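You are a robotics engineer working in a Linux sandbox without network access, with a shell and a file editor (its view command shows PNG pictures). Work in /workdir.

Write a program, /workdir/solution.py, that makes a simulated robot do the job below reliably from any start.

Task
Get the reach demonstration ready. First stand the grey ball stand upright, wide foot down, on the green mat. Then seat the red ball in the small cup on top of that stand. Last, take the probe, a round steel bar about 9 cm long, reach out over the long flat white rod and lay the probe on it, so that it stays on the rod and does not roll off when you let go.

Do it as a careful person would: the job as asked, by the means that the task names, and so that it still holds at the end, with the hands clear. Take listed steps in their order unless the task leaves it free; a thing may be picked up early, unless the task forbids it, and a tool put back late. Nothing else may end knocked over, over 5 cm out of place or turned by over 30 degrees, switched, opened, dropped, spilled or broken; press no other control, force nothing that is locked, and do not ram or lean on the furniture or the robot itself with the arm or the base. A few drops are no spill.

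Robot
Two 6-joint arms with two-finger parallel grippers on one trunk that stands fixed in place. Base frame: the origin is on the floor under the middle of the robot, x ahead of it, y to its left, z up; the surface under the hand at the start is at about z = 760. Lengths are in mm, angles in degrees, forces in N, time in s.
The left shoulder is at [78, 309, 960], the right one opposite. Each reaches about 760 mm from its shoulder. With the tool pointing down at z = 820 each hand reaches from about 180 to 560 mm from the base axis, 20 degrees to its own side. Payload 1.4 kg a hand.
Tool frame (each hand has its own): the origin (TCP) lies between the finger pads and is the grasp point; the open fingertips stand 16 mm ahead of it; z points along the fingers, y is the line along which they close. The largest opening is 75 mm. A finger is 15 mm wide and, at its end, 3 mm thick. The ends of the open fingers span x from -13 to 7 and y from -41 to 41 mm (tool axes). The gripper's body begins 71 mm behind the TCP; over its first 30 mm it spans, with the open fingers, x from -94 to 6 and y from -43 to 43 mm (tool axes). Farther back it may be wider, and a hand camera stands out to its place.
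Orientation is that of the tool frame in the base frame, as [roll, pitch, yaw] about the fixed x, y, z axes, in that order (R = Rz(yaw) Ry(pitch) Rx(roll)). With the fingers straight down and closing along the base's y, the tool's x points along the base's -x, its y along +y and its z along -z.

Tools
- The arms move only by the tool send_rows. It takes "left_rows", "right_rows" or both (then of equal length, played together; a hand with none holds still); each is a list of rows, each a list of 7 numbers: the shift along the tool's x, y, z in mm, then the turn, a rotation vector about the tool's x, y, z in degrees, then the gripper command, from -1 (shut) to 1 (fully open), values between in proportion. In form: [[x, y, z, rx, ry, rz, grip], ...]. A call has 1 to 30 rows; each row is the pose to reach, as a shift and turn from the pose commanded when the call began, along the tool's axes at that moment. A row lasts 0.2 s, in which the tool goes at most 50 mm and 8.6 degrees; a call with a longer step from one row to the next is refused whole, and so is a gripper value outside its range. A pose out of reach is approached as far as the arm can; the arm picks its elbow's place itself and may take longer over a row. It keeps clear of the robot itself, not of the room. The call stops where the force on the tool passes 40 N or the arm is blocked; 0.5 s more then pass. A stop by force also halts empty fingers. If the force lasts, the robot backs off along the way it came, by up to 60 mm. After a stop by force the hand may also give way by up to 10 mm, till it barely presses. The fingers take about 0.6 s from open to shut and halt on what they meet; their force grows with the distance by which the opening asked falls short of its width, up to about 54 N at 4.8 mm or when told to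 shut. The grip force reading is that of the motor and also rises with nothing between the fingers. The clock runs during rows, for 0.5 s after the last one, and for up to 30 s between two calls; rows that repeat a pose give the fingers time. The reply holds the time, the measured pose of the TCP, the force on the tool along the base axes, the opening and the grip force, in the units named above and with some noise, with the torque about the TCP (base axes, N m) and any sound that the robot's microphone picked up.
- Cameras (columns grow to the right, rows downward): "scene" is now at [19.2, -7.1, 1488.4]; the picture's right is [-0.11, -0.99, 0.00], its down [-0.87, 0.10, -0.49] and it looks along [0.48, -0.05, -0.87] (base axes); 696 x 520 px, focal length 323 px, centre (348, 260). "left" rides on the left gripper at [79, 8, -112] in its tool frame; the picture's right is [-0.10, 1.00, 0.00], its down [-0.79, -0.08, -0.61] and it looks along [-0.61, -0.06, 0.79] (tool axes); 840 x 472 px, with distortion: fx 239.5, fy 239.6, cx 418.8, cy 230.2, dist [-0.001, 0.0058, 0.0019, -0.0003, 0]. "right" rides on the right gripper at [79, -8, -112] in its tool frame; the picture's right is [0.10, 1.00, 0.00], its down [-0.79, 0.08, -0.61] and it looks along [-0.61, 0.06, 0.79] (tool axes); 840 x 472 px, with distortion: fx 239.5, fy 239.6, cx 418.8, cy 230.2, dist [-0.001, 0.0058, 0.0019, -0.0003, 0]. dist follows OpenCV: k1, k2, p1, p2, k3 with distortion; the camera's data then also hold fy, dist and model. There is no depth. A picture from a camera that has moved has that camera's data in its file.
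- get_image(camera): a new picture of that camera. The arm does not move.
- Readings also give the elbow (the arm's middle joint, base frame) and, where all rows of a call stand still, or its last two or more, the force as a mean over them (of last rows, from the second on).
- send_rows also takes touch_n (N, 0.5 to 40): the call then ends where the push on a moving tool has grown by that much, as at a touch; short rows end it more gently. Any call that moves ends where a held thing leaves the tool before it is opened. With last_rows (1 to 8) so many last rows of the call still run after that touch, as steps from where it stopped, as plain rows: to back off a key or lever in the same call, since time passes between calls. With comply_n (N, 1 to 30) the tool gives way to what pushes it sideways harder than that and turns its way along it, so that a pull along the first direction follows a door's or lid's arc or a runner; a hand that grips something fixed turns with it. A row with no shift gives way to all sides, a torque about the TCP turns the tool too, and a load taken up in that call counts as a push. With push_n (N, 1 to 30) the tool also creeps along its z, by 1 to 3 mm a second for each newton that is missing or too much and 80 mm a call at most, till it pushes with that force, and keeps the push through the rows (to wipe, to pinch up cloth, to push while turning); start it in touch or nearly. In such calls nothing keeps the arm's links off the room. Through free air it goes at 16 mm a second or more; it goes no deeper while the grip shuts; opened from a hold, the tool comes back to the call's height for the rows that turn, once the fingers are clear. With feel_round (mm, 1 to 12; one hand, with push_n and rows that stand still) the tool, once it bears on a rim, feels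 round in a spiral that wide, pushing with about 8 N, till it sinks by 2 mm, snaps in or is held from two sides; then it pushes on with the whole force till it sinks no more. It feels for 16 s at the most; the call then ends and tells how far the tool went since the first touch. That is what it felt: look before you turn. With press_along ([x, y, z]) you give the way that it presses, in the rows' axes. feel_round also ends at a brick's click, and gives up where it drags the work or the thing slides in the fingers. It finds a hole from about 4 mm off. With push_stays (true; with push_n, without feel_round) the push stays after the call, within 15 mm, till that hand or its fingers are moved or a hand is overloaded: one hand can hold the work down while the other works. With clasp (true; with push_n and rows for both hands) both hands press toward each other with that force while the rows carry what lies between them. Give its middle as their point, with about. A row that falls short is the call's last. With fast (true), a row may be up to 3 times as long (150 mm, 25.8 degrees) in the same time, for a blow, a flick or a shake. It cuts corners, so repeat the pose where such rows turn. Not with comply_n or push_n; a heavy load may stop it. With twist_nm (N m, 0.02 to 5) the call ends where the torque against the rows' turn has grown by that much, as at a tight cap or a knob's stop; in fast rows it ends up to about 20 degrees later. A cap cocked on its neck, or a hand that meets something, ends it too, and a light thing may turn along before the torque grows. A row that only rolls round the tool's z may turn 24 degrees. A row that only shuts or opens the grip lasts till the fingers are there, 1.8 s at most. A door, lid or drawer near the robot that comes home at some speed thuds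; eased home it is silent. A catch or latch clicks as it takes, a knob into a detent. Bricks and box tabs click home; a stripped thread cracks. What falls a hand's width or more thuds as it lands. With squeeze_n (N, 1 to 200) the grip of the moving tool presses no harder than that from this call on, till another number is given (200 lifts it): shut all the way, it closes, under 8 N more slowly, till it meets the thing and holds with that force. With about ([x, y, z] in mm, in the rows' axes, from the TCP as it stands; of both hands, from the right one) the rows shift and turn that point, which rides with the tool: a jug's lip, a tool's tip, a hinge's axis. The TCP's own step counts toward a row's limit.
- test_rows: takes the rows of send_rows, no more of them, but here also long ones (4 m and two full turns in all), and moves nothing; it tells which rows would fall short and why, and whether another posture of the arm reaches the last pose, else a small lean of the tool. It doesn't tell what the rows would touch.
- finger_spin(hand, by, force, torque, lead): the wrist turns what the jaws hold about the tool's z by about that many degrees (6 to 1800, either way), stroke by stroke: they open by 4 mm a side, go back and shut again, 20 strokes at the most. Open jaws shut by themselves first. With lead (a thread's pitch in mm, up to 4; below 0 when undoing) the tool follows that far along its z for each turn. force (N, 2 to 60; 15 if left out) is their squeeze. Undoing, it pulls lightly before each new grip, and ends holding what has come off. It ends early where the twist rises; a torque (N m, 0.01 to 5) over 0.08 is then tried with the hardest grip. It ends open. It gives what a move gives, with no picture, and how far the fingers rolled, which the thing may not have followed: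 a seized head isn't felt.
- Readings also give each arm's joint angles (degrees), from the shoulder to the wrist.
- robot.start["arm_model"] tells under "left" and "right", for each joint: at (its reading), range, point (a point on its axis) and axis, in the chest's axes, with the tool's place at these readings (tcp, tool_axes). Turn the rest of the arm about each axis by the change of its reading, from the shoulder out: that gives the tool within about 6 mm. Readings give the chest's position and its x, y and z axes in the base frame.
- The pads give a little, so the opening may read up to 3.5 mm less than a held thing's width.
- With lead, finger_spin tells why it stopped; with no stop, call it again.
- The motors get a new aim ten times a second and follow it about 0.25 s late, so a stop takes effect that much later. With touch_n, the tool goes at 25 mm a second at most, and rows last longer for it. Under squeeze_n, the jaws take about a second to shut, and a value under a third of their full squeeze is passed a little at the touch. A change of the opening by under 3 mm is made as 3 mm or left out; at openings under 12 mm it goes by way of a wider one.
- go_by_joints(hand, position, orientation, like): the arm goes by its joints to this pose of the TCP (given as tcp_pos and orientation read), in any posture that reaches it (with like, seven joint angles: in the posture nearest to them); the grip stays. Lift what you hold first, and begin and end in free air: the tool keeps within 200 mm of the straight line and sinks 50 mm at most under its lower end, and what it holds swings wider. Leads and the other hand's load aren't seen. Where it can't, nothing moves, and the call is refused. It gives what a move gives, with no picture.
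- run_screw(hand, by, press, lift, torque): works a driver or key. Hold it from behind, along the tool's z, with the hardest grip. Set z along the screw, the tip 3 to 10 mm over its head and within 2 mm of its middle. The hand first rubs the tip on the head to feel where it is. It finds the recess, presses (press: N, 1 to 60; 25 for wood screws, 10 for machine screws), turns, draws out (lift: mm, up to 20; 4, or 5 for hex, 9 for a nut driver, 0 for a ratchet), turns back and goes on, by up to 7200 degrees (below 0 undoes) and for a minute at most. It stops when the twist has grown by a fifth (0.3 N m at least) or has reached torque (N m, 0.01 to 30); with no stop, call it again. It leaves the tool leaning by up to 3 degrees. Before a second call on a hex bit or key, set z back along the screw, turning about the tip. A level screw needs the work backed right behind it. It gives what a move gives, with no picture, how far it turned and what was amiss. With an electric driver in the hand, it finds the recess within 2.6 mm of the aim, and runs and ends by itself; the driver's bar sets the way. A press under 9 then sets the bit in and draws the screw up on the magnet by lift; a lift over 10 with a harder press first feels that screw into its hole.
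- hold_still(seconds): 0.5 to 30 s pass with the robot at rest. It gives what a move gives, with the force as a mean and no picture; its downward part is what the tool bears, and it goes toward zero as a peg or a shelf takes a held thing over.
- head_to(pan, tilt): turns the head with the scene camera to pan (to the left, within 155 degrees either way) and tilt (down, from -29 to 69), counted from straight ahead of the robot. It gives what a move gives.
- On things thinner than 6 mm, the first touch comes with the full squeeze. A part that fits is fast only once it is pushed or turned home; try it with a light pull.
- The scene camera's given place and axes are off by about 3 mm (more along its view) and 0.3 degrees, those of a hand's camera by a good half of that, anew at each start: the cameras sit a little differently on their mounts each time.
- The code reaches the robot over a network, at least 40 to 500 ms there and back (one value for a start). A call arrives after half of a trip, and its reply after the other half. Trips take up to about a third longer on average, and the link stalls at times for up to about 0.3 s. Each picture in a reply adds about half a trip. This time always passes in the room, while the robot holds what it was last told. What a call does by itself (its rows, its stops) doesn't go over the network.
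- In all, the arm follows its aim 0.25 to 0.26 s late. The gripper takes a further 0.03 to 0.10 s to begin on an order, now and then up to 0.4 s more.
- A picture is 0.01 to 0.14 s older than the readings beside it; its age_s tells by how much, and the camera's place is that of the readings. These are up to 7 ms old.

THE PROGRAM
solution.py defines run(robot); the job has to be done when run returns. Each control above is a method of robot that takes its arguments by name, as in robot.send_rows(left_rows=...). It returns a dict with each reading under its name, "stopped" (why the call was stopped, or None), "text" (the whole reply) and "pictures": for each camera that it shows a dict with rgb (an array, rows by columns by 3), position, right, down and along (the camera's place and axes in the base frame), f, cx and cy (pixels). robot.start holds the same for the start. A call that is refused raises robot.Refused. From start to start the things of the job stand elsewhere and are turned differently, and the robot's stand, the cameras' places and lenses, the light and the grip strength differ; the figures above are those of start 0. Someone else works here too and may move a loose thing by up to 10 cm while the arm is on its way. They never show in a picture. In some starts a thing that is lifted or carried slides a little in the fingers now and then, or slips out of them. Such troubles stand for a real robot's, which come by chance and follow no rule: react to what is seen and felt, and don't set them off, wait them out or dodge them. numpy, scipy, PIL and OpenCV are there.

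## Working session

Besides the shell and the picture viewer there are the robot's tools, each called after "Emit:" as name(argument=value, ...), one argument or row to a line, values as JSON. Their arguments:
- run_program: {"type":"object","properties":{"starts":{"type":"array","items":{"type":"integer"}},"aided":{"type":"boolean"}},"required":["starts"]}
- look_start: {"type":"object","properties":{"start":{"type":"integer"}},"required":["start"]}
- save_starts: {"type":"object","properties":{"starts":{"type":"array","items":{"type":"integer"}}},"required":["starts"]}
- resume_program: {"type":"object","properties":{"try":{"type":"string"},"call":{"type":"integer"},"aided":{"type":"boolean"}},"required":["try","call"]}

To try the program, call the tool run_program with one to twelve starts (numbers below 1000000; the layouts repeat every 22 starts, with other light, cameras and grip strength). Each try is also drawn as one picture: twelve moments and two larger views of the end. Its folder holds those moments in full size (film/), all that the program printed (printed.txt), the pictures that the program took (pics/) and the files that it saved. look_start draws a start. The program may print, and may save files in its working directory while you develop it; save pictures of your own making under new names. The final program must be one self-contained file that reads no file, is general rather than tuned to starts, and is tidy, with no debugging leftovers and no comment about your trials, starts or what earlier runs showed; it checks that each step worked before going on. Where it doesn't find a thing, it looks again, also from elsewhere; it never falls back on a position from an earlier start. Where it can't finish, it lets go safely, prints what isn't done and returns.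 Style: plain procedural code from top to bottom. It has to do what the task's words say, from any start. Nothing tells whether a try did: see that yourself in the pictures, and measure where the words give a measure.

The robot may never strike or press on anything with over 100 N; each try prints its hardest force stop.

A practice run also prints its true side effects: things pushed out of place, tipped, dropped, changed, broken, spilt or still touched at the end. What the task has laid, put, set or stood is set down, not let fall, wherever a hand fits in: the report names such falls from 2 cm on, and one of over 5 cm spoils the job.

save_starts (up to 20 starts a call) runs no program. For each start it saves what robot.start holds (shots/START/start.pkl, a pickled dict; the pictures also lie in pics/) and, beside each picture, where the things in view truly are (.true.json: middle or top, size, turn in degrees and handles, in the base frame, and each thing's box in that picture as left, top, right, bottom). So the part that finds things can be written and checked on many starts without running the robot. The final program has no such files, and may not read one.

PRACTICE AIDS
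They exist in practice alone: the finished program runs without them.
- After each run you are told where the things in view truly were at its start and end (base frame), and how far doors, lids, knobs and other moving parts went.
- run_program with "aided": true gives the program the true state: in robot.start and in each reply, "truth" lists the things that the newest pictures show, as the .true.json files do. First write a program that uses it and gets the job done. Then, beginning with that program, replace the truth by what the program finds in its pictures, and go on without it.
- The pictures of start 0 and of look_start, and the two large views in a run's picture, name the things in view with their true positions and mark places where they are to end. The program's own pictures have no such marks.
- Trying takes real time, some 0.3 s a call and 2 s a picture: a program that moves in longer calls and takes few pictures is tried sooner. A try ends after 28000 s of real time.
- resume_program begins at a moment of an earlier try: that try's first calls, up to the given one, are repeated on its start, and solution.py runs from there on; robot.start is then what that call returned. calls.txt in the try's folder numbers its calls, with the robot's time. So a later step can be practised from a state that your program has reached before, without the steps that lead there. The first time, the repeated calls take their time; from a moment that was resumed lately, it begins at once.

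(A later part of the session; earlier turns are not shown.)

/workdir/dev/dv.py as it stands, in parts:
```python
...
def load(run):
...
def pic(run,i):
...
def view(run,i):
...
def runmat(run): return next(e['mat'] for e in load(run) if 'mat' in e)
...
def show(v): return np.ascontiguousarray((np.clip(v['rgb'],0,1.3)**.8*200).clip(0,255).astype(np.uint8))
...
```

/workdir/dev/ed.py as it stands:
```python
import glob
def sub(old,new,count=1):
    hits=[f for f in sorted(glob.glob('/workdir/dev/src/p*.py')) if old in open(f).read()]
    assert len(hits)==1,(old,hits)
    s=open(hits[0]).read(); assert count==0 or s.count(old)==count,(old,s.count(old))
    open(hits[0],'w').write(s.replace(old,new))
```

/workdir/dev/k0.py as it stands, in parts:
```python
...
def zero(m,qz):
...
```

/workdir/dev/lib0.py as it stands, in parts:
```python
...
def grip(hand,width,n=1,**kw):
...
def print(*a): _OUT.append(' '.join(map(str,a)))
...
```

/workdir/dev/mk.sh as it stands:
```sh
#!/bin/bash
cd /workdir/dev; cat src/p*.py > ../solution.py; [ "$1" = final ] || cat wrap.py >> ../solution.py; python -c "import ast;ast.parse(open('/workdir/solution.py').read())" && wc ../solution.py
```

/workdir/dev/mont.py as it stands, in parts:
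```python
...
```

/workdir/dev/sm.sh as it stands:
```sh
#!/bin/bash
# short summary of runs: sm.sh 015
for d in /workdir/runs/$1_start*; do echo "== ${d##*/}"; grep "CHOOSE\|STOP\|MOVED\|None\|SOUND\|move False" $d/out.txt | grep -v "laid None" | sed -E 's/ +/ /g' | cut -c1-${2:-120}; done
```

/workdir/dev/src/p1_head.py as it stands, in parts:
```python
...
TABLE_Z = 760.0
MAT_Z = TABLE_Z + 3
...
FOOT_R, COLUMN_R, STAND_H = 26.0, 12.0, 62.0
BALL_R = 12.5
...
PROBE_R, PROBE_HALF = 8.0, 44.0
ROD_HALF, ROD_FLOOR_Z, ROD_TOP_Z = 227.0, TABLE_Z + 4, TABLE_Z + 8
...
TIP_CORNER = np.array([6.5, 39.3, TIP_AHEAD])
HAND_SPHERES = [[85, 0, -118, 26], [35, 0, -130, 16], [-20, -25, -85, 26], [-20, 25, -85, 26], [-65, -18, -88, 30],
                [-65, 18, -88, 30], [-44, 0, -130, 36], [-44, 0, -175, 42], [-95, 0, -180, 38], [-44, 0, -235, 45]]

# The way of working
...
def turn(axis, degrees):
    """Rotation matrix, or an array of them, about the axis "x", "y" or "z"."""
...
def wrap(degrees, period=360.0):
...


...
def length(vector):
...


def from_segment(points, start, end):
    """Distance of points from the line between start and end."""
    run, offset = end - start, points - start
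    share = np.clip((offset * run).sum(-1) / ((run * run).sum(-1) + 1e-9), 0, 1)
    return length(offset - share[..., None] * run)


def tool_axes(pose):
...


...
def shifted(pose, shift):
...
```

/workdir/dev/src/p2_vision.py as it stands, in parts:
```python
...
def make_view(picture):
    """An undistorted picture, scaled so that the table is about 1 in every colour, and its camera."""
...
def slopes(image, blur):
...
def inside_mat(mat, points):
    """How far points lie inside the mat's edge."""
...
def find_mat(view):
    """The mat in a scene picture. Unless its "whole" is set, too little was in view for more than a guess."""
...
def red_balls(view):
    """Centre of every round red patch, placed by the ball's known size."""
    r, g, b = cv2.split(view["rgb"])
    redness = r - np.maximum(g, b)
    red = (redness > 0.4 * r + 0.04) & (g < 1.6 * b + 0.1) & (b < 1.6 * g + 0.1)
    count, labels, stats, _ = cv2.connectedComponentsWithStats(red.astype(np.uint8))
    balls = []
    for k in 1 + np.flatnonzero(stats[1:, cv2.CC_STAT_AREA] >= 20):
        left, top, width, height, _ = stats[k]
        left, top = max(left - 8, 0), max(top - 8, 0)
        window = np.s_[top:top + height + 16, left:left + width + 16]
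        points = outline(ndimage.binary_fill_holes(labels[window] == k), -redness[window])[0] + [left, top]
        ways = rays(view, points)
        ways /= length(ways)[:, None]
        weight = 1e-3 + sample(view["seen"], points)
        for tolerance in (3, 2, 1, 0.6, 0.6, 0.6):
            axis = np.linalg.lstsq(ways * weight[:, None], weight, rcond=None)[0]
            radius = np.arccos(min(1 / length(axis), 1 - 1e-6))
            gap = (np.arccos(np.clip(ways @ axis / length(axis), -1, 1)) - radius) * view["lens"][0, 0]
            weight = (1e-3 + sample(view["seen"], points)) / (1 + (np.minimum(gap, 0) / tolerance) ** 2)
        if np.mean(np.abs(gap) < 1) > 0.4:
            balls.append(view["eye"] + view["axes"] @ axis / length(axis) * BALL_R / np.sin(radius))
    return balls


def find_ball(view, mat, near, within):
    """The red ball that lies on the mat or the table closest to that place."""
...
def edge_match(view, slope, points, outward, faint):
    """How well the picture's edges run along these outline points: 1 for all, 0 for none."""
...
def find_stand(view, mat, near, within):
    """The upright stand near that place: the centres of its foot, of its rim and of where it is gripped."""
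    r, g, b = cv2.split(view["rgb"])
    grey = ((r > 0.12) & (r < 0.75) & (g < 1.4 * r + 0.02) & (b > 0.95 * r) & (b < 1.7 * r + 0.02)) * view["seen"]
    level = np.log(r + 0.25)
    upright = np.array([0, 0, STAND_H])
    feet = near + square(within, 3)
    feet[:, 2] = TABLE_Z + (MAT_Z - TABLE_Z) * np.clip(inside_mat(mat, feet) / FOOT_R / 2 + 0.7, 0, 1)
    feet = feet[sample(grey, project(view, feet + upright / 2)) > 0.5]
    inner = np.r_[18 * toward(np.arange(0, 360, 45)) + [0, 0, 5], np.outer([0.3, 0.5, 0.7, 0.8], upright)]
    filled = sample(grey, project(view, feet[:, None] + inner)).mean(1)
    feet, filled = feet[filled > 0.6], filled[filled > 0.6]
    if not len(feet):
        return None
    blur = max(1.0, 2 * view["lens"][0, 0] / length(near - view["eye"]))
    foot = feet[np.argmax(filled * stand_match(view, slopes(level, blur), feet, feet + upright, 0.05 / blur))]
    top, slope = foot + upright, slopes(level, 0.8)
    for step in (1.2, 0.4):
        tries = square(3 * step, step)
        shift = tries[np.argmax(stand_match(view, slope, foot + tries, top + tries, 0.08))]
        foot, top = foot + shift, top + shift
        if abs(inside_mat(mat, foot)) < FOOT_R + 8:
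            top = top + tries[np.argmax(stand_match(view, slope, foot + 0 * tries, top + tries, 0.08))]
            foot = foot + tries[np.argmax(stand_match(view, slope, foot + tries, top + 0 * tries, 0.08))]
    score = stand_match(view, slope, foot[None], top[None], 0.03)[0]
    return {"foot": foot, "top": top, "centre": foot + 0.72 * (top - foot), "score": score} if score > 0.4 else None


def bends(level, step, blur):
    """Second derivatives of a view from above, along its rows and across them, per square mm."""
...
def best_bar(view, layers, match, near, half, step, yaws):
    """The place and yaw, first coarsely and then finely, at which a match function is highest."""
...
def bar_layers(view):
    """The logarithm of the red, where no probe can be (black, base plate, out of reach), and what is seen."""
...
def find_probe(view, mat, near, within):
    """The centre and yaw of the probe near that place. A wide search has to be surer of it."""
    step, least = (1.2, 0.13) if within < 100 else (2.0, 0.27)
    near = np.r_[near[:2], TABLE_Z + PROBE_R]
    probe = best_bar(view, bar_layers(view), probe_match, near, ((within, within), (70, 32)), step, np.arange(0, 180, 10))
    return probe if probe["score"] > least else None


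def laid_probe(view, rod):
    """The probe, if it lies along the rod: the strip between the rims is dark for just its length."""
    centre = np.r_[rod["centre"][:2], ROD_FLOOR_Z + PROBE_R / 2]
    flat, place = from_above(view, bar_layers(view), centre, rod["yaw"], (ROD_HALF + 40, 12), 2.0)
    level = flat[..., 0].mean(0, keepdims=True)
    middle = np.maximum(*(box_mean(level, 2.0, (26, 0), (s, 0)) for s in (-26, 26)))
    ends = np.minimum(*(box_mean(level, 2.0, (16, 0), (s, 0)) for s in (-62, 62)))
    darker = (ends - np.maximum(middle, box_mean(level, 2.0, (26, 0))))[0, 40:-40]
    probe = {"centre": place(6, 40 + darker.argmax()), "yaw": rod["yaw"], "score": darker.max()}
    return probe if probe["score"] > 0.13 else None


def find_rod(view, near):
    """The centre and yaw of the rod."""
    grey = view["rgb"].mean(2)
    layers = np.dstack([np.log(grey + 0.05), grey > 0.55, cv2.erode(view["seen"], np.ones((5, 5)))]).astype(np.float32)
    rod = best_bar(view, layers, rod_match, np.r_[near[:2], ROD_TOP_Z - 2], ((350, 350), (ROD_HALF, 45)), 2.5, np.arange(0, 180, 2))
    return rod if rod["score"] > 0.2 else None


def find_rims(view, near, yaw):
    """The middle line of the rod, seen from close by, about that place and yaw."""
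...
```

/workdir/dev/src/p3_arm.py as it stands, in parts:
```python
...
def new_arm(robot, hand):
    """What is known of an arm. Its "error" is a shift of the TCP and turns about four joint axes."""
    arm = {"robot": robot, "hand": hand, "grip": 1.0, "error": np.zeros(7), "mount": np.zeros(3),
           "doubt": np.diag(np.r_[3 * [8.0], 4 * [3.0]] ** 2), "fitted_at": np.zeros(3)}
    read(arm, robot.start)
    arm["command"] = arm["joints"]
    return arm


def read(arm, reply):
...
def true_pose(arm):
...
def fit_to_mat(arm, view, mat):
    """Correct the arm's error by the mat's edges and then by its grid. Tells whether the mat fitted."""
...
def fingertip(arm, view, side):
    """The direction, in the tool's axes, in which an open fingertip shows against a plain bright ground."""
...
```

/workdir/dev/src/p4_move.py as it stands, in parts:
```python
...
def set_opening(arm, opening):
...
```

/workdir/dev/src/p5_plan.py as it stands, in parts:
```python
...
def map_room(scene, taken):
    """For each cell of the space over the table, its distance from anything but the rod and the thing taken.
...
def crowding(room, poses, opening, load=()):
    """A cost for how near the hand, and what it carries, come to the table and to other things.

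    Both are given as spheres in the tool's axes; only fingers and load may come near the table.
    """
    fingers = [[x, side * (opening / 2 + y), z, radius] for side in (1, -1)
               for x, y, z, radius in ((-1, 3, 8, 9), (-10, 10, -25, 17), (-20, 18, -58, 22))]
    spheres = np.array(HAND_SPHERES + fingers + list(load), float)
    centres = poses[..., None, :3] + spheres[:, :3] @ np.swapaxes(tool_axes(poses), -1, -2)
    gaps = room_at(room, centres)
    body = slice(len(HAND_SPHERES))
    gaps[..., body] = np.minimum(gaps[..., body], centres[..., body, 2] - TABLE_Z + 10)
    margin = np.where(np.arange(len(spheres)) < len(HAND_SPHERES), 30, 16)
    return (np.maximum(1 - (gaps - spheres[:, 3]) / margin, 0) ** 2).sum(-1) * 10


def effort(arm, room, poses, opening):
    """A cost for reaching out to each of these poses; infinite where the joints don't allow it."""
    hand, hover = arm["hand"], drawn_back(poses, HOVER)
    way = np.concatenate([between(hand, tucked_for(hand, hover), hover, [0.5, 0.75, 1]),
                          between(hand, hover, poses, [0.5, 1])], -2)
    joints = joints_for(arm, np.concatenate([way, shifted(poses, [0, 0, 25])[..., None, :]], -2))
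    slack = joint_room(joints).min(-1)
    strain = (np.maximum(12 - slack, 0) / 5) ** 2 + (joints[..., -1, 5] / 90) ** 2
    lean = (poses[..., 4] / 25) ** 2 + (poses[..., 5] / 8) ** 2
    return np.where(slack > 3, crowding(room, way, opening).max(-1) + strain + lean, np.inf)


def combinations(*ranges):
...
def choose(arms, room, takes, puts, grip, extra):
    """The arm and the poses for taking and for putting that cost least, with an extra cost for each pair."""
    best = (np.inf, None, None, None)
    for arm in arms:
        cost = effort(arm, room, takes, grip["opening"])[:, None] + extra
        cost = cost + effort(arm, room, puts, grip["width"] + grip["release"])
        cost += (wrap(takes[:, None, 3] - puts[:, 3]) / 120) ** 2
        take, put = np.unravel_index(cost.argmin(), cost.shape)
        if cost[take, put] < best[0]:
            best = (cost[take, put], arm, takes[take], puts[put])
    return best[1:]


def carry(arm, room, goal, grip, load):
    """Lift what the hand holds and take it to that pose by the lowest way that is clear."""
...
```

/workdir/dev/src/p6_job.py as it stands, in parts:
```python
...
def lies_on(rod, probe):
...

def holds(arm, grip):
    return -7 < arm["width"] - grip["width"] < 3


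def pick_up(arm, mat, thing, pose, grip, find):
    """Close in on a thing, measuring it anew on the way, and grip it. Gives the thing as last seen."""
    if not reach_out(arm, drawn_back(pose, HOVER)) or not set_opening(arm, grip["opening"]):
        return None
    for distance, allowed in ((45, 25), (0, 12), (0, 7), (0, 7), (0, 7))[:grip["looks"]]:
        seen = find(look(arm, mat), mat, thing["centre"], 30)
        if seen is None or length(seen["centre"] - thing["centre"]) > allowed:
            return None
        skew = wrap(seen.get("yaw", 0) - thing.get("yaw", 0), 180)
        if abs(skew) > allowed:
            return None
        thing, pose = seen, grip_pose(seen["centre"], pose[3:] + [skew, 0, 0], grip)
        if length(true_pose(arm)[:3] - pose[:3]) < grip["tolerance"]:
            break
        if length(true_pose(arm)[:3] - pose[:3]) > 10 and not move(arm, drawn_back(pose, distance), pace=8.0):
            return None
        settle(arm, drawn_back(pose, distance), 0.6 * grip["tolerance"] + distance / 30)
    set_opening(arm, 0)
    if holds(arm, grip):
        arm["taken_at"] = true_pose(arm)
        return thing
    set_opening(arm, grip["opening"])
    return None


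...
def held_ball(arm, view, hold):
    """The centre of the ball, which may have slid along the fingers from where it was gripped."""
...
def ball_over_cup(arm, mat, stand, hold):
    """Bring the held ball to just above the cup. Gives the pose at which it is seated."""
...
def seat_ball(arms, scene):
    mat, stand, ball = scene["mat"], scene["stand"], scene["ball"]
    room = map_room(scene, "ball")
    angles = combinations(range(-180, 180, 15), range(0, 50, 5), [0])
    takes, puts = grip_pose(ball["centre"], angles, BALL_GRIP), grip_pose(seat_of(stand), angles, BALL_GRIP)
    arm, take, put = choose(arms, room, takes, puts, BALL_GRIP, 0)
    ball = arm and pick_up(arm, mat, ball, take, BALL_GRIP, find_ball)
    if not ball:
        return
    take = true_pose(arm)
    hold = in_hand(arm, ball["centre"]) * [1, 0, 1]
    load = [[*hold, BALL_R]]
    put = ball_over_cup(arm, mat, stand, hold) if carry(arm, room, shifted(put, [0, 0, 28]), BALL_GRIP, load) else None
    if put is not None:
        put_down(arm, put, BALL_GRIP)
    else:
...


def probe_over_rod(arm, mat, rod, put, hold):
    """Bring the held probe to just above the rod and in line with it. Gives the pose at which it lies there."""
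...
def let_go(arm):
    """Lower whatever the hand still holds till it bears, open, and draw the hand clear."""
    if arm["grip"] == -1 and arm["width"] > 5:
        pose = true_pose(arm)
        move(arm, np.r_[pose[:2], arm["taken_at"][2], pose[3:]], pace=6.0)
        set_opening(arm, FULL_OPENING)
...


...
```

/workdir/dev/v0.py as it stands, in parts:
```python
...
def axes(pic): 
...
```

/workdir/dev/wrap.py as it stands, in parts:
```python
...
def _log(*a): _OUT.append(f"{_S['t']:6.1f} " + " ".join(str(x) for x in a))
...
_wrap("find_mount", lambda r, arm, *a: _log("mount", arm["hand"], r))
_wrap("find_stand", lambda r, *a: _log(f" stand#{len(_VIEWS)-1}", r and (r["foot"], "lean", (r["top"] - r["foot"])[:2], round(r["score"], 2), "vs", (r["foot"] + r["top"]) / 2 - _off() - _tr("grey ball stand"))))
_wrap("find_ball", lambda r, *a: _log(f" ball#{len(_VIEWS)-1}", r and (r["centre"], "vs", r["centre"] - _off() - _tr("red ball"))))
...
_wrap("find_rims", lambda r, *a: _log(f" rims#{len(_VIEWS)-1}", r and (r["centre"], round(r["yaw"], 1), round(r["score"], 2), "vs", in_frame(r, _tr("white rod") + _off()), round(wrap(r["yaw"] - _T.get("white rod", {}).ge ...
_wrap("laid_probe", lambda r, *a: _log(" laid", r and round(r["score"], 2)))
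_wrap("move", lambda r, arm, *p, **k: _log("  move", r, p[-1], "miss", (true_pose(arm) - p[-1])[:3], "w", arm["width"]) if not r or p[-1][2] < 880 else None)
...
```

```bash
cd /workdir/dev && ./sm.sh 016 110; python t_slide.py 016
```

```text
== 016_start22
 58.2 CHOOSE right [438.9 105.5 806.8 45. 25. 0. ] [509.5 -68.8 809.1 30. 25. 0. ]
 96.5 CHOOSE right [582.9 19.8 783.3 15. 40. 0. ] [507.2 -72.9 842.1 60. 20. 0. ]
 154.6 CHOOSE right [ 540.1 -315.6 776.6 316. 5. 4. ] [ 318.6 -169.8 779.5 278.8 5. 0. ]
== 016_start23
 127.0 CHOOSE left [380.4 202.9 807. -15. 20. 0. ] [569.2 158.7 809.1 -15. 20. 0. ]
 176.3 CHOOSE left [538.4 44.7 784. -45. 25. 0. ] [567.4 161.6 842.1 -60. 30. 0. ]
 228.8 CHOOSE right [ 445.2 -165.3 775. 40. 0. 0. ] [264.1 -72. 779. 87.2 0. 0. ]
== 016_start25
 78.7 CHOOSE left [436.9 150.6 806.8 -30. 15. 0. ] [507. 66.5 808.9 -30. 15. 0. ]
 117.6 CHOOSE left [561.9 -51.2 783.6 -30. 35. 0. ] [506.7 68.6 842. -45. 15. 0. ]
 168.2 CHOOSE right [ 493.5 -186.1 777.6 20. 5. 8. ] [ 260.1 -143. 779.5 94.8 5. 0. ]
== 016_start26
 69.5 CHOOSE left [389.3 151.1 806.3 -30. 10. 0. ] [501.7 105.6 808.6 -30. 10. 0. ]
 79.9 stand#20 None
 88.0 CHOOSE left [386.2 245.5 805.6 -15. 10. 0. ] [503.9 106.4 808.6 -15. 10. 0. ]
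 125.3 CHOOSE left [445.8 -2.2 783.8 -45. 15. 0. ] [500.1 106. 842. -60. 15. 0. ]
 171.7 CHOOSE right [ 573.3 -314.9 776.3 348. 15. 0. ] [249.8 70.9 780.3 76.8 15. 0. ]
== 016_start27
 87.3 CHOOSE left [388.7 155.5 805.9 -30. 5. 0. ] [460.9 109.6 808.2 -30. 5. 0. ]
 125.8 CHOOSE left [509.9 -2.1 783.9 -30. 20. 0. ] [459. 112.3 841.2 -30. 5. 0. ]
 184.5 CHOOSE right [ 564.5 -255.7 777. 306. 10. 4. ] [ 289.5 -120.8 780. 88.4 10. 0. ]
== 016_start28
 53.9 CHOOSE left [380.3 152.4 806.8 -30. 15. 0. ] [448.5 -12. 808.9 -30. 15. 0. ]
 98.8 CHOOSE left [555.7 76. 784. -30. 25. 0. ] [448.4 -9.6 842. -45. 15. 0. ]
 162.1 CHOOSE right [ 590.5 -293.3 776.4 0. 20. 0. ] [274.8 -90. 780.4 93.6 20. 0. ]
== 016_start29
 89.2 CHOOSE left [442.3 299.7 806.3 0. 10. 0. ] [514.5 154.1 808.6 -15. 10. 0. ]
 128.7 CHOOSE left [609.8 276.2 784. -15. 25. 0. ] [510.6 154.5 842.1 -60. 20. 0. ]
 180.5 CHOOSE right [539.3 -53.9 777.6 118. 5. -8. ] [356.3 52.4 779.5 93.2 5. 0. ]
== 016_start30
 55.8 CHOOSE left [387.6 302.1 806.9 0. 20. 0. ] [568.7 255.9 809.1 0. 20. 0. ]
 96.3 CHOOSE left [452.6 229.8 782.5 15. 0. 0. ] [564.2 251.1 842.1 45. 30. 0. ]
 146.8 CHOOSE right [554.9 -81.1 777.6 110. 5. -8. ] [295.2 98. 779.5 84.8 5. 0. ]
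== 016_start39
 84.9 CHOOSE left [239.3 451.4 805.5 -15. 0. 0. ] [405.5 553.4 807.6 0. 0. 0. ]
 124.0 CHOOSE left [435.9 434.3 782.5 30. 0. 0. ] [401.7 552.6 841.2 60. 5. 0. ]
 167.2 CHOOSE left [617.1 256.1 776.5 -4. 25. 0. ] [356.9 203.4 780.5 311.6 25. 0. ]
== 016_start63
 54.5 CHOOSE left [206.8 487.7 805.3 -15. 0. 0. ] [415.9 377.4 807.6 0. 0. 0. ]
 93.1 CHOOSE left [315.1 510.3 782.5 30. 0. 0. ] [412.4 379.1 840.7 30. 0. 0. ]
 141.2 CHOOSE left [533.5 177.9 776. 344. 10. 0. ] [336.3 215.2 780. 303.6 10. 0. ]
 161.4 STOP send_rows stopped in row 8 left hand: the held thing left the tool; the commanded pose is now the 
 161.4 move False [336.3 215.2 808.6 303.6 10. 0. ] miss [137.9 -21.4 -9.8] w 0.0
 171.2 CHOOSE left [505.3 185.8 775.5 334. 5. 0. ] [338.1 212.5 779.5 303.6 5. 0. ]
016_22 stand#21 [0 0] tilt 3; ball#27 [0 0]; probe#32 [0 0] tilt 3
016_23 stand#32 [2 0] tilt 3; ball#37 [ 0 -1]; probe#42 [1 1] tilt 2
016_25 stand#25 [ 0 -1] tilt 4; ball#31 [-1  0]; probe#37 [0 0] tilt 8
016_26 stand#25 [ 3 -2] tilt 1; ball#30 [-1  1]; probe#36 [2 1] tilt 3
016_27 stand#24 [2 0] tilt 5; ball#30 [-1  1]; probe#36 [-3  2] tilt 1
016_28 stand#17 [3 7] tilt 2; ball#24 [-2  0]; probe#29 [-4  3] tilt 2
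016_29 stand#23 [0 0] tilt 4; ball#28 [-2  0]; probe#33 [2 0] tilt 3
016_30 stand#18 [2 0] tilt 4; ball#23 [0 0]; probe#28 [-2  3] tilt 12
016_39 stand#28 [2 9] tilt 1; ball#33 [1 0]; probe#38 [0 2] tilt 6
016_63 stand#19 [0 0] tilt 2; ball#24 [0 0]; probe#32 [-1  2] tilt 42
```

```bash
cd /workdir/dev && cp -r src src_bak_016 && awk 'length>120{print FILENAME":"FNR": "$0}' src/p*.py | sed 's/^src\///' ; python -m pyflakes <(cat src/p*.py) 2>&1 | head; python - <<'E'
import ast,glob,re
s=''.join(open(f).read() for f in sorted(glob.glob('/workdir/dev/src/p*.py')))
t=ast.parse(s)
print('no doc:',[n.name for n in t.body if isinstance(n,ast.FunctionDef) and not ast.get_docstring(n)])
names=[n.name for n in t.body if isinstance(n,ast.FunctionDef)]+re.findall(r'\b[A-Z][A-Z_]{2,}\b',s)
print('once:',[n for n in set(names) if len(re.findall(r'\b'+n+r'\b',s))<2])
for n in ast.walk(t):
    if isinstance(n,ast.FunctionDef):
        used={x.id for x in ast.walk(n) if isinstance(x,ast.Name) and isinstance(x.ctx,ast.Load)}
        st={x.id for x in ast.walk(n) if isinstance(x,ast.Name) and isinstance(x.ctx,ast.Store)}|{a.arg for a in n.args.args}
        if st-used-{'_'}: print(n.name,st-used-{'_'})
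        sh=st&set(names)
        if sh: print('shadow',n.name,sh)
E
```

```text
p1_head.py:54: STAND_GRIP = {"opening": 75, "width": 24, "dip": 16, "tolerance": 3.0, "looks": 5, "lift": 18, "press": 4, "release": 51}
p2_vision.py:108:     dx, dy, xx, xy, yy = (ndimage.gaussian_filter(image, 0.9, order=o) for o in ((0, 1), (1, 0), (0, 2), (1, 1), (2, 0)))
p2_vision.py:114:     rows, columns = np.nonzero(inner & (curve < -0.013) & (np.abs(shift) < 0.55) & (np.abs(curve + 2 * spread) < -0.35 * curve))
p2_vision.py:137:         mat = {"centre": mat["centre"] + turn("z", mat["yaw"]) @ [dx, dy, 0], "yaw": mat["yaw"] + np.degrees(spin), "whole": True}
p2_vision.py:250:     along, across = (cv2.GaussianBlur(bend ** 2, (0, 0), 1.5 / step) for bend in bends(level, step, max(1.2, 0.7 * step)))
p2_vision.py:311:     return np.dstack([np.log(view["rgb"][..., 0] + 0.25), barred, cv2.erode(view["seen"], np.ones((7, 7)))]).astype(np.float32)
p2_vision.py:318:     probe = best_bar(view, bar_layers(view), probe_match, near, ((within, within), (70, 32)), step, np.arange(0, 180, 10))
p2_vision.py:338:     rod = best_bar(view, layers, rod_match, np.r_[near[:2], ROD_TOP_Z - 2], ((350, 350), (ROD_HALF, 45)), 2.5, np.arange(0, 180, 2))
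p2_vision.py:344:     rims = best_bar(view, bar_layers(view), rims_match, np.r_[near[:2], ROD_TOP_Z], ((1, 22), (45, 25)), 0.7, yaw + np.arange(-6, 7, 1.5))
p3_arm.py:22:     return Rotation.from_rotvec((error[3:] @ axes).reshape(-1, 3), degrees=True).as_matrix().reshape(axes.shape[:-2] + (3, 3))
p3_arm.py:125:     finger = np.array([[8, 0, 17], [-9, 0, 17], [8, 5, 17], [8, 20, -35], [5, 27, -62], [-60, 27, -72], [-60, 0, -72], [7, 0, -62]])
p4_move.py:10:     reach, heading, z, yaw, pitch, roll = np.moveaxis(ends[0] + np.asarray(shares)[:, None] * (ends[1] - ends[0]), -1, 0)
p6_job.py:115:     done = [stand and inside_mat(scene["mat"], stand["foot"]) > FOOT_R + 6, ball and "seated" in ball, probe and rod and lies_on(rod, probe)]
p6_job.py:218:     centres = pose[:3] + (hold + combinations([0], np.arange(-3, 3.1, 0.5), np.arange(-5, 10.1, 0.5))) @ tool_axes(pose).T
p6_job.py:222:     match = sum(edge_match(view, slopes(image, 1.0), centres[:, None] + BALL_R * ring, runs, 0.1) for image in (r - g, np.sqrt(g)))
p6_job.py:297:     put = probe_over_rod(arm, mat, rod, put, hold) if carry(arm, room, shifted(put, [0, 0, 28]), PROBE_GRIP, load) else None
python3.13: No module named pyflakes
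no doc: ['wrap', 'bearing', 'length', 'tool_axes', 'pose_from', 'shifted', 'arm_base', 'project', 'on_plane', 'sample', 'slopes', 'read', 'true_pose', 'take_picture', 'drawn_back', 'tucked_for', 'set_opening', 'room_at', 'combinations', 'scene_view', 'park', 'seat_of', 'lies_on', 'holds', 'place_stand', 'seat_ball', 'lay_probe', 'run']
once: ['WARP_INVERSE_MAP', 'INTER_CUBIC', 'INTER_LINEAR', 'ZXY']
shadow from_segment {'run'}
red_balls {'count'}
find_probe {'mat'}
```

```bash
cd /workdir/dev && cat > t_fuzz.py <<'E'
from dv import *
import warnings,traceback
run='016_start22'; L=load(run); mat=runmat(run)
hi=[i for i,e in enumerate(L) if 'arm' in e][3]; si=1
rng=np.random.default_rng(0)
def variants(p):
    h,w,_=p['rgb'].shape
    for n,c in dict(black=(0,0,0),white=(255,255,255),green=(10,120,110),red=(220,20,20),grey=(110,115,125)).items():
        yield n,dict(p,rgb=np.full((h,w,3),c,np.uint8))
    yield 'noise',dict(p,rgb=rng.integers(0,255,(h,w,3)).astype(np.uint8))
    yield 'flip',dict(p,rgb=p['rgb'][::-1].copy())
for i in (si,hi):
    for n,p in variants(pic(run,i)):
        out=[]
        with warnings.catch_warnings(record=True) as W:
            warnings.simplefilter('always')
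            v=make_view(p); near=mat['centre']*[.75,.75,1]
            rod={'centre':np.array([317,-149,766.]),'yaw':99.}
            fs={'mat':lambda:find_mat(v),'stand':lambda:find_stand(v,mat,near,350 if i==si else 30),'ball':lambda:find_ball(v,mat,near,450),'probe':lambda:find_probe(v,mat,near,30),'laid':lambda:laid_probe(v,rod),'rims':lambda:find_rims(v,rod['centre'],99.),
                'room':lambda:map_room({'view':v,'mat':mat,'stand':None,'ball':None,'probe':None,'rod':None},'ball') and None}
            if i==hi:
                a=dict(L[i]['arm']); fs['fit']=lambda:fit_to_mat(a,v,mat); fs['tip']=lambda:fingertip(a,v,1) is not None; fs['held']=lambda:held_ball(a,v,np.zeros(3)) is None
            for k,f in fs.items():
                try:
                    r=f()
                    if r: out.append(k)
                except Exception as e: out.append(f'{k}!{type(e).__name__}:{str(e)[:50]}')
        print(i,n,out,{str(w.message)[:40] for w in W})
E
python t_fuzz.py
```

```text
1 black [] set()
1 white [] set()
1 green [] set()
1 red [] set()
1 grey [] set()
1 noise [] set()
1 flip ['mat', 'ball'] set()
18 black [] set()
18 white [] set()
18 green [] set()
18 red [] set()
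18 grey [] set()
18 noise [] set()
18 flip ['mat', 'probe'] set()
```

```bash
cd /workdir/dev && python - <<'E'
from ed import sub
import re,glob
# ---- robustness
sub('''"fitted_at": np.zeros(3)}''','''"fitted_at": np.zeros(3), "tried": []}''')
sub('''    """A cost for reaching out to each of these poses; infinite where the joints don't allow it."""''',
    '''    """A cost for reaching out to each of these poses; infinite where the joints don't allow it.

    Poses that were tried before cost more, so that a second attempt comes from another side.
    """''')
sub('''    return np.where(slack > 3, crowding(room, way, opening).max(-1) + strain + lean, np.inf)''',
'''    tried = sum((length(poses[..., :3] - pose[:3]) < 20) & (length(wrap(poses[..., 3:] - pose[3:])) < 14)
                for pose in arm["tried"])
    return np.where(slack > 3, crowding(room, way, opening).max(-1) + strain + lean + 2 * tried, np.inf)''')
sub('''    return best[1:]
''','''    if best[1]:
        best[1]["tried"] += best[2:]
    return best[1:]
''')
sub('''            best = (cost[take, put], arm, takes[take], puts[put])''','''            best = (cost[take, put], arm, takes[take].copy(), puts[put].copy())''')
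sub('''def holds(arm, grip):
    return -7 < arm["width"] - grip["width"] < 3
''','''def holds_anything(arm):
    """Whether the fingers were told to shut and have halted on something."""
    return arm["grip"] == -1 and arm["width"] > 5


def holds(arm, grip):
    """Whether the fingers have halted at about the width of the thing that this grip is for."""
    return holds_anything(arm) and -7 < arm["width"] - grip["width"] < 3
''')
sub('''    if holds(arm, grip):
        carry(arm, room, shifted(pose''','''    if holds_anything(arm):
        carry(arm, room, shifted(pose''')
sub('''    if arm["grip"] == -1 and arm["width"] > 5:
        pose = true_pose(arm)''','''    if holds_anything(arm):
        pose = true_pose(arm)''')
sub('''    set_opening(arm, 0)
    if holds(arm, grip):
        arm["taken_at"] = true_pose(arm)
        return thing
''','''    set_opening(arm, 0)
    arm["taken_at"] = true_pose(arm)
    if holds(arm, grip):
        return thing
''')
# ---- long lines
sub('''STAND_GRIP = {"opening": 75, "width": 24, "dip": 16, "tolerance": 3.0, "looks": 5, "lift": 18, "press": 4, "release": 51}
BALL_GRIP = {"opening": 55, "width": 25, "dip": 9, "tolerance": 2.2, "looks": 5, "lift": 18, "press": 0, "release": 20}
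PROBE_GRIP = {"opening": 40, "width": 16, "dip": 9, "tolerance": 3.0, "looks": 2, "lift": 28, "press": 3, "release": 7}''',
'''STAND_GRIP = dict(opening=75, width=24, dip=16, tolerance=3.0, looks=5, lift=18, press=4, release=51)
BALL_GRIP = dict(opening=55, width=25, dip=9, tolerance=2.2, looks=5, lift=18, press=0, release=20)
PROBE_GRIP = dict(opening=40, width=16, dip=9, tolerance=3.0, looks=2, lift=28, press=3, release=7)''')
sub('''    dx, dy, xx, xy, yy = (ndimage.gaussian_filter(image, 0.9, order=o) for o in ((0, 1), (1, 0), (0, 2), (1, 1), (2, 0)))
''','''    dx, dy = slopes(image, 0.9)
    xx, xy, yy = (ndimage.gaussian_filter(image, 0.9, order=order) for order in ((0, 2), (1, 1), (2, 0)))
''')
sub('''    rows, columns = np.nonzero(inner & (curve < -0.013) & (np.abs(shift) < 0.55) & (np.abs(curve + 2 * spread) < -0.35 * curve))
''','''    ridge = (curve < -0.013) & (np.abs(shift) < 0.55) & (np.abs(curve + 2 * spread) < -0.35 * curve)
    rows, columns = np.nonzero(inner & ridge)
''')
sub('''        mat = {"centre": mat["centre"] + turn("z", mat["yaw"]) @ [dx, dy, 0], "yaw": mat["yaw"] + np.degrees(spin), "whole": True}
''','''        centre = mat["centre"] + turn("z", mat["yaw"]) @ [dx, dy, 0]
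        mat = {"centre": centre, "yaw": mat["yaw"] + np.degrees(spin), "whole": True}
''')
sub('''    along, across = (cv2.GaussianBlur(bend ** 2, (0, 0), 1.5 / step) for bend in bends(level, step, max(1.2, 0.7 * step)))
''','''    along, across = (cv2.GaussianBlur(bend ** 2, (0, 0), 1.5 / step)
                     for bend in bends(level, step, max(1.2, 0.7 * step)))
''')
sub('''    return np.dstack([np.log(view["rgb"][..., 0] + 0.25), barred, cv2.erode(view["seen"], np.ones((7, 7)))]).astype(np.float32)
''','''    layers = [np.log(view["rgb"][..., 0] + 0.25), barred, cv2.erode(view["seen"], np.ones((7, 7)))]
    return np.dstack(layers).astype(np.float32)
''')
sub('''    near = np.r_[near[:2], TABLE_Z + PROBE_R]
    probe = best_bar(view, bar_layers(view), probe_match, near, ((within, within), (70, 32)), step, np.arange(0, 180, 10))
''','''    near, yaws = np.r_[near[:2], TABLE_Z + PROBE_R], np.arange(0, 180, 10)
    probe = best_bar(view, bar_layers(view), probe_match, near, ((within, within), (70, 32)), step, yaws)
''')
sub('''    layers = np.dstack([np.log(grey + 0.05), grey > 0.55, cv2.erode(view["seen"], np.ones((5, 5)))]).astype(np.float32)
    rod = best_bar(view, layers, rod_match, np.r_[near[:2], ROD_TOP_Z - 2], ((350, 350), (ROD_HALF, 45)), 2.5, np.arange(0, 180, 2))
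''','''    layers = np.dstack([np.log(grey + 0.05), grey > 0.55, cv2.erode(view["seen"], np.ones((5, 5)))]).astype(np.float32)
    near, yaws = np.r_[near[:2], ROD_TOP_Z - 2], np.arange(0, 180, 2)
    rod = best_bar(view, layers, rod_match, near, ((350, 350), (ROD_HALF, 45)), 2.5, yaws)
''')
sub('''    rims = best_bar(view, bar_layers(view), rims_match, np.r_[near[:2], ROD_TOP_Z], ((1, 22), (45, 25)), 0.7, yaw + np.arange(-6, 7, 1.5))
''','''    near, yaws = np.r_[near[:2], ROD_TOP_Z], yaw + np.arange(-6, 7, 1.5)
    rims = best_bar(view, bar_layers(view), rims_match, near, ((1, 22), (45, 25)), 0.7, yaws)
''')
sub('''    return Rotation.from_rotvec((error[3:] @ axes).reshape(-1, 3), degrees=True).as_matrix().reshape(axes.shape[:-2] + (3, 3))
''','''    rotation = Rotation.from_rotvec((error[3:] @ axes).reshape(-1, 3), degrees=True)
    return rotation.as_matrix().reshape(axes.shape[:-2] + (3, 3))
''')
sub('''    finger = np.array([[8, 0, 17], [-9, 0, 17], [8, 5, 17], [8, 20, -35], [5, 27, -62], [-60, 27, -72], [-60, 0, -72], [7, 0, -62]])
    body = np.array([[5, -62, -62], [5, 62, -62], [0, -35, -150], [0, 35, -150]])
    for part in [(finger + [0, arm["width"] / 2, 0]) * [1, side, 1] for side in (1, -1)] + [body]:
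''','''    finger = FINGER_HULL + [0, arm["width"] / 2, 0]
    for part in (finger, finger * [1, -1, 1], BODY_HULL):
''')
sub('''HAND_SPHERES = [[85, 0, -118, 26], [35, 0, -130, 16], [-20, -25, -85, 26], [-20, 25, -85, 26], [-65, -18, -88, 30],
                [-65, 18, -88, 30], [-44, 0, -130, 36], [-44, 0, -175, 42], [-95, 0, -180, 38], [-44, 0, -235, 45]]
''','''
# The hand's shape in the tool's axes: corners for masking it in its own pictures, spheres for keeping it clear
FINGER_HULL = np.array([[8, 0, 17], [-9, 0, 17], [8, 5, 17], [8, 20, -35], [5, 27, -62], [-60, 27, -72],
                        [-60, 0, -72], [7, 0, -62]])
BODY_HULL = np.array([[5, -62, -62], [5, 62, -62], [0, -35, -150], [0, 35, -150]])
FINGER_SPHERES = [[-1, 3, 8, 9], [-10, 10, -25, 17], [-20, 18, -58, 22]]
HAND_SPHERES = [[85, 0, -118, 26], [35, 0, -130, 16], [-20, -25, -85, 26], [-20, 25, -85, 26], [-65, -18, -88, 30],
                [-65, 18, -88, 30], [-44, 0, -130, 36], [-44, 0, -175, 42], [-95, 0, -180, 38], [-44, 0, -235, 45]]
''')
sub('''    fingers = [[x, side * (opening / 2 + y), z, radius] for side in (1, -1)
               for x, y, z, radius in ((-1, 3, 8, 9), (-10, 10, -25, 17), (-20, 18, -58, 22))]
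''','''    fingers = [[x, side * (opening / 2 + y), z, radius] for side in (1, -1) for x, y, z, radius in FINGER_SPHERES]
''')
sub('''    reach, heading, z, yaw, pitch, roll = np.moveaxis(ends[0] + np.asarray(shares)[:, None] * (ends[1] - ends[0]), -1, 0)
''','''    blend = ends[0] + np.asarray(shares)[:, None] * (ends[1] - ends[0])
    reach, heading, z, yaw, pitch, roll = np.moveaxis(blend, -1, 0)
''')
sub('''    done = [stand and inside_mat(scene["mat"], stand["foot"]) > FOOT_R + 6, ball and "seated" in ball, probe and rod and lies_on(rod, probe)]
''','''    done = [stand and inside_mat(scene["mat"], stand["foot"]) > FOOT_R + 6,
            ball and "seated" in ball,
            probe and rod and lies_on(rod, probe)]
''')
sub('''    centres = pose[:3] + (hold + combinations([0], np.arange(-3, 3.1, 0.5), np.arange(-5, 10.1, 0.5))) @ tool_axes(pose).T
''','''    slides = combinations([0], np.arange(-3, 3.1, 0.5), np.arange(-5, 10.1, 0.5))
    centres = pose[:3] + (hold + slides) @ tool_axes(pose).T
''')
sub('''    match = sum(edge_match(view, slopes(image, 1.0), centres[:, None] + BALL_R * ring, runs, 0.1) for image in (r - g, np.sqrt(g)))
''','''    outlines = centres[:, None] + BALL_R * ring
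    match = sum(edge_match(view, slopes(image, 1.0), outlines, runs, 0.1) for image in (r - g, np.sqrt(g)))
''')
sub('''    put = probe_over_rod(arm, mat, rod, put, hold) if carry(arm, room, shifted(put, [0, 0, 28]), PROBE_GRIP, load) else None
''','''    arrived = carry(arm, room, shifted(put, [0, 0, 28]), PROBE_GRIP, load)
    put = probe_over_rod(arm, mat, rod, put, hold) if arrived else None
''')
sub('''    put = ball_over_cup(arm, mat, stand, hold) if carry(arm, room, shifted(put, [0, 0, 28]), BALL_GRIP, load) else None
''','''    arrived = carry(arm, room, shifted(put, [0, 0, 28]), BALL_GRIP, load)
    put = ball_over_cup(arm, mat, stand, hold) if arrived else None
''')
sub('''    run, offset = end - start, points - start
    share = np.clip((offset * run).sum(-1) / ((run * run).sum(-1) + 1e-9), 0, 1)
    return length(offset - share[..., None] * run)''','''    span, offset = end - start, points - start
    share = np.clip((offset * span).sum(-1) / ((span * span).sum(-1) + 1e-9), 0, 1)
    return length(offset - share[..., None] * span)''')
sub('''    count, labels, stats, _ = cv2.connectedComponentsWithStats(red.astype(np.uint8))''','''    _, labels, stats, _ = cv2.connectedComponentsWithStats(red.astype(np.uint8))''')
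sub('''    return {"foot": foot, "top": top, "centre": foot + 0.72 * (top - foot), "score": score} if score > 0.4 else None''',
    '''    return {"foot": foot, "top": top, "centre": foot + 0.72 * (top - foot)} if score > 0.4 else None''')
sub('''    probe = {"centre": place(6, 40 + darker.argmax()), "yaw": rod["yaw"], "score": darker.max()}
    return probe if probe["score"] > 0.13 else None''','''    return {"centre": place(6, 40 + darker.argmax()), "yaw": rod["yaw"]} if darker.max() > 0.13 else None''')
sub('''    """The centre and yaw of the probe near that place. A wide search has to be surer of it."""''',
    '''    """The centre and yaw of the probe near that place. A wide search has to be surer of it."""''')
sub('''    near, yaws = np.r_[near[:2], TABLE_Z + PROBE_R], np.arange(0, 180, 10)
''','''    ground = MAT_Z if inside_mat(mat, near) > within else TABLE_Z
    near, yaws = np.r_[near[:2], ground + PROBE_R], np.arange(0, 180, 10)
''')
docs={'wrap':'The same angle, brought into the period round zero.','bearing':"Direction of a vector's level part, counted from the base's x.",
'tool_axes':"The tool's axes, as columns, at a pose or an array of poses.",'pose_from':'The pose that has this place and these tool axes.',
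'shifted':'The pose, or poses, moved without turning.','arm_base':"Where the arm's first axis passes the shoulder's height.",
'project':'The pixels at which these points show.','on_plane':'The points at that height which these pixels show.','sample':"The image's values at these sub-pixel places.",
'slopes':"The blurred image's rise along its rows and along its columns.",'read':"Take over the arm's readings from a reply.",
'true_pose':"The hand's read pose, corrected by the arm's error.",'drawn_back':'The pose moved back along its fingers.','tucked_for':'The tucked pose from which the arm reaches straight out to this one.',
'set_opening':'Open or shut the fingers where the hand is.','room_at':'How far these points are from the nearest thing in the map.','combinations':'Every combination of one value from each range, as rows.',
'scene_view':'Turn the head to that heading and take a scene picture.','park':'Tuck the arms in, each to its own side of that heading.','seat_of':"Where the ball's centre is when it sits in the cup.",
'lies_on':'Whether the probe lies along the rod, between its rims and its ends.','place_stand':'One attempt at standing the stand on the mat.','seat_ball':'One attempt at seating the ball in the cup.',
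'lay_probe':'One attempt at laying the probe on the rod.','run':'Look at the scene and attempt the first step that it shows undone, till none is left.','length':'Length of a vector, or of each in an array.','take_picture':'A view from that camera, at the place that the robot gives for it.'}
for f in sorted(glob.glob('src/p*.py')):
    s=open(f).read()
    for n,d in docs.items(): s=re.sub(r'(?m)^(def '+n+r'\(.*\):\n)(?!    """)',lambda m:m.group(1)+'    """'+d+'"""\n',s)
    open(f,'w').write(s)
w=open('wrap.py').read()
w=w.replace('round(r["score"], 2), "vs", (r["foot"]','"vs", (r["foot"]').replace('_log(" laid", r and round(r["score"], 2))','_log(" laid", bool(r))')
open('wrap.py','w').write(w)
E
awk 'length>120{print FILENAME":"FNR": "$0}' src/p*.py; ./mk.sh; python t_fuzz.py | tail -3; grep -n "def find_probe" -A8 src/p2_vision.py
```

```text
 1398  9130 69461 ../solution.py
18 grey [] set()
18 noise [] set()
18 flip ['mat', 'probe'] set()
323:def find_probe(view, mat, near, within):
324-    """The centre and yaw of the probe near that place. A wide search has to be surer of it."""
325-    step, least = (1.2, 0.13) if within < 100 else (2.0, 0.27)
326-    ground = MAT_Z if inside_mat(mat, near) > within else TABLE_Z
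327-    near, yaws = np.r_[near[:2], ground + PROBE_R], np.arange(0, 180, 10)
328-    probe = best_bar(view, bar_layers(view), probe_match, near, ((within, within), (70, 32)), step, yaws)
329-    return probe if probe["score"] > least else None
330-
331-
```

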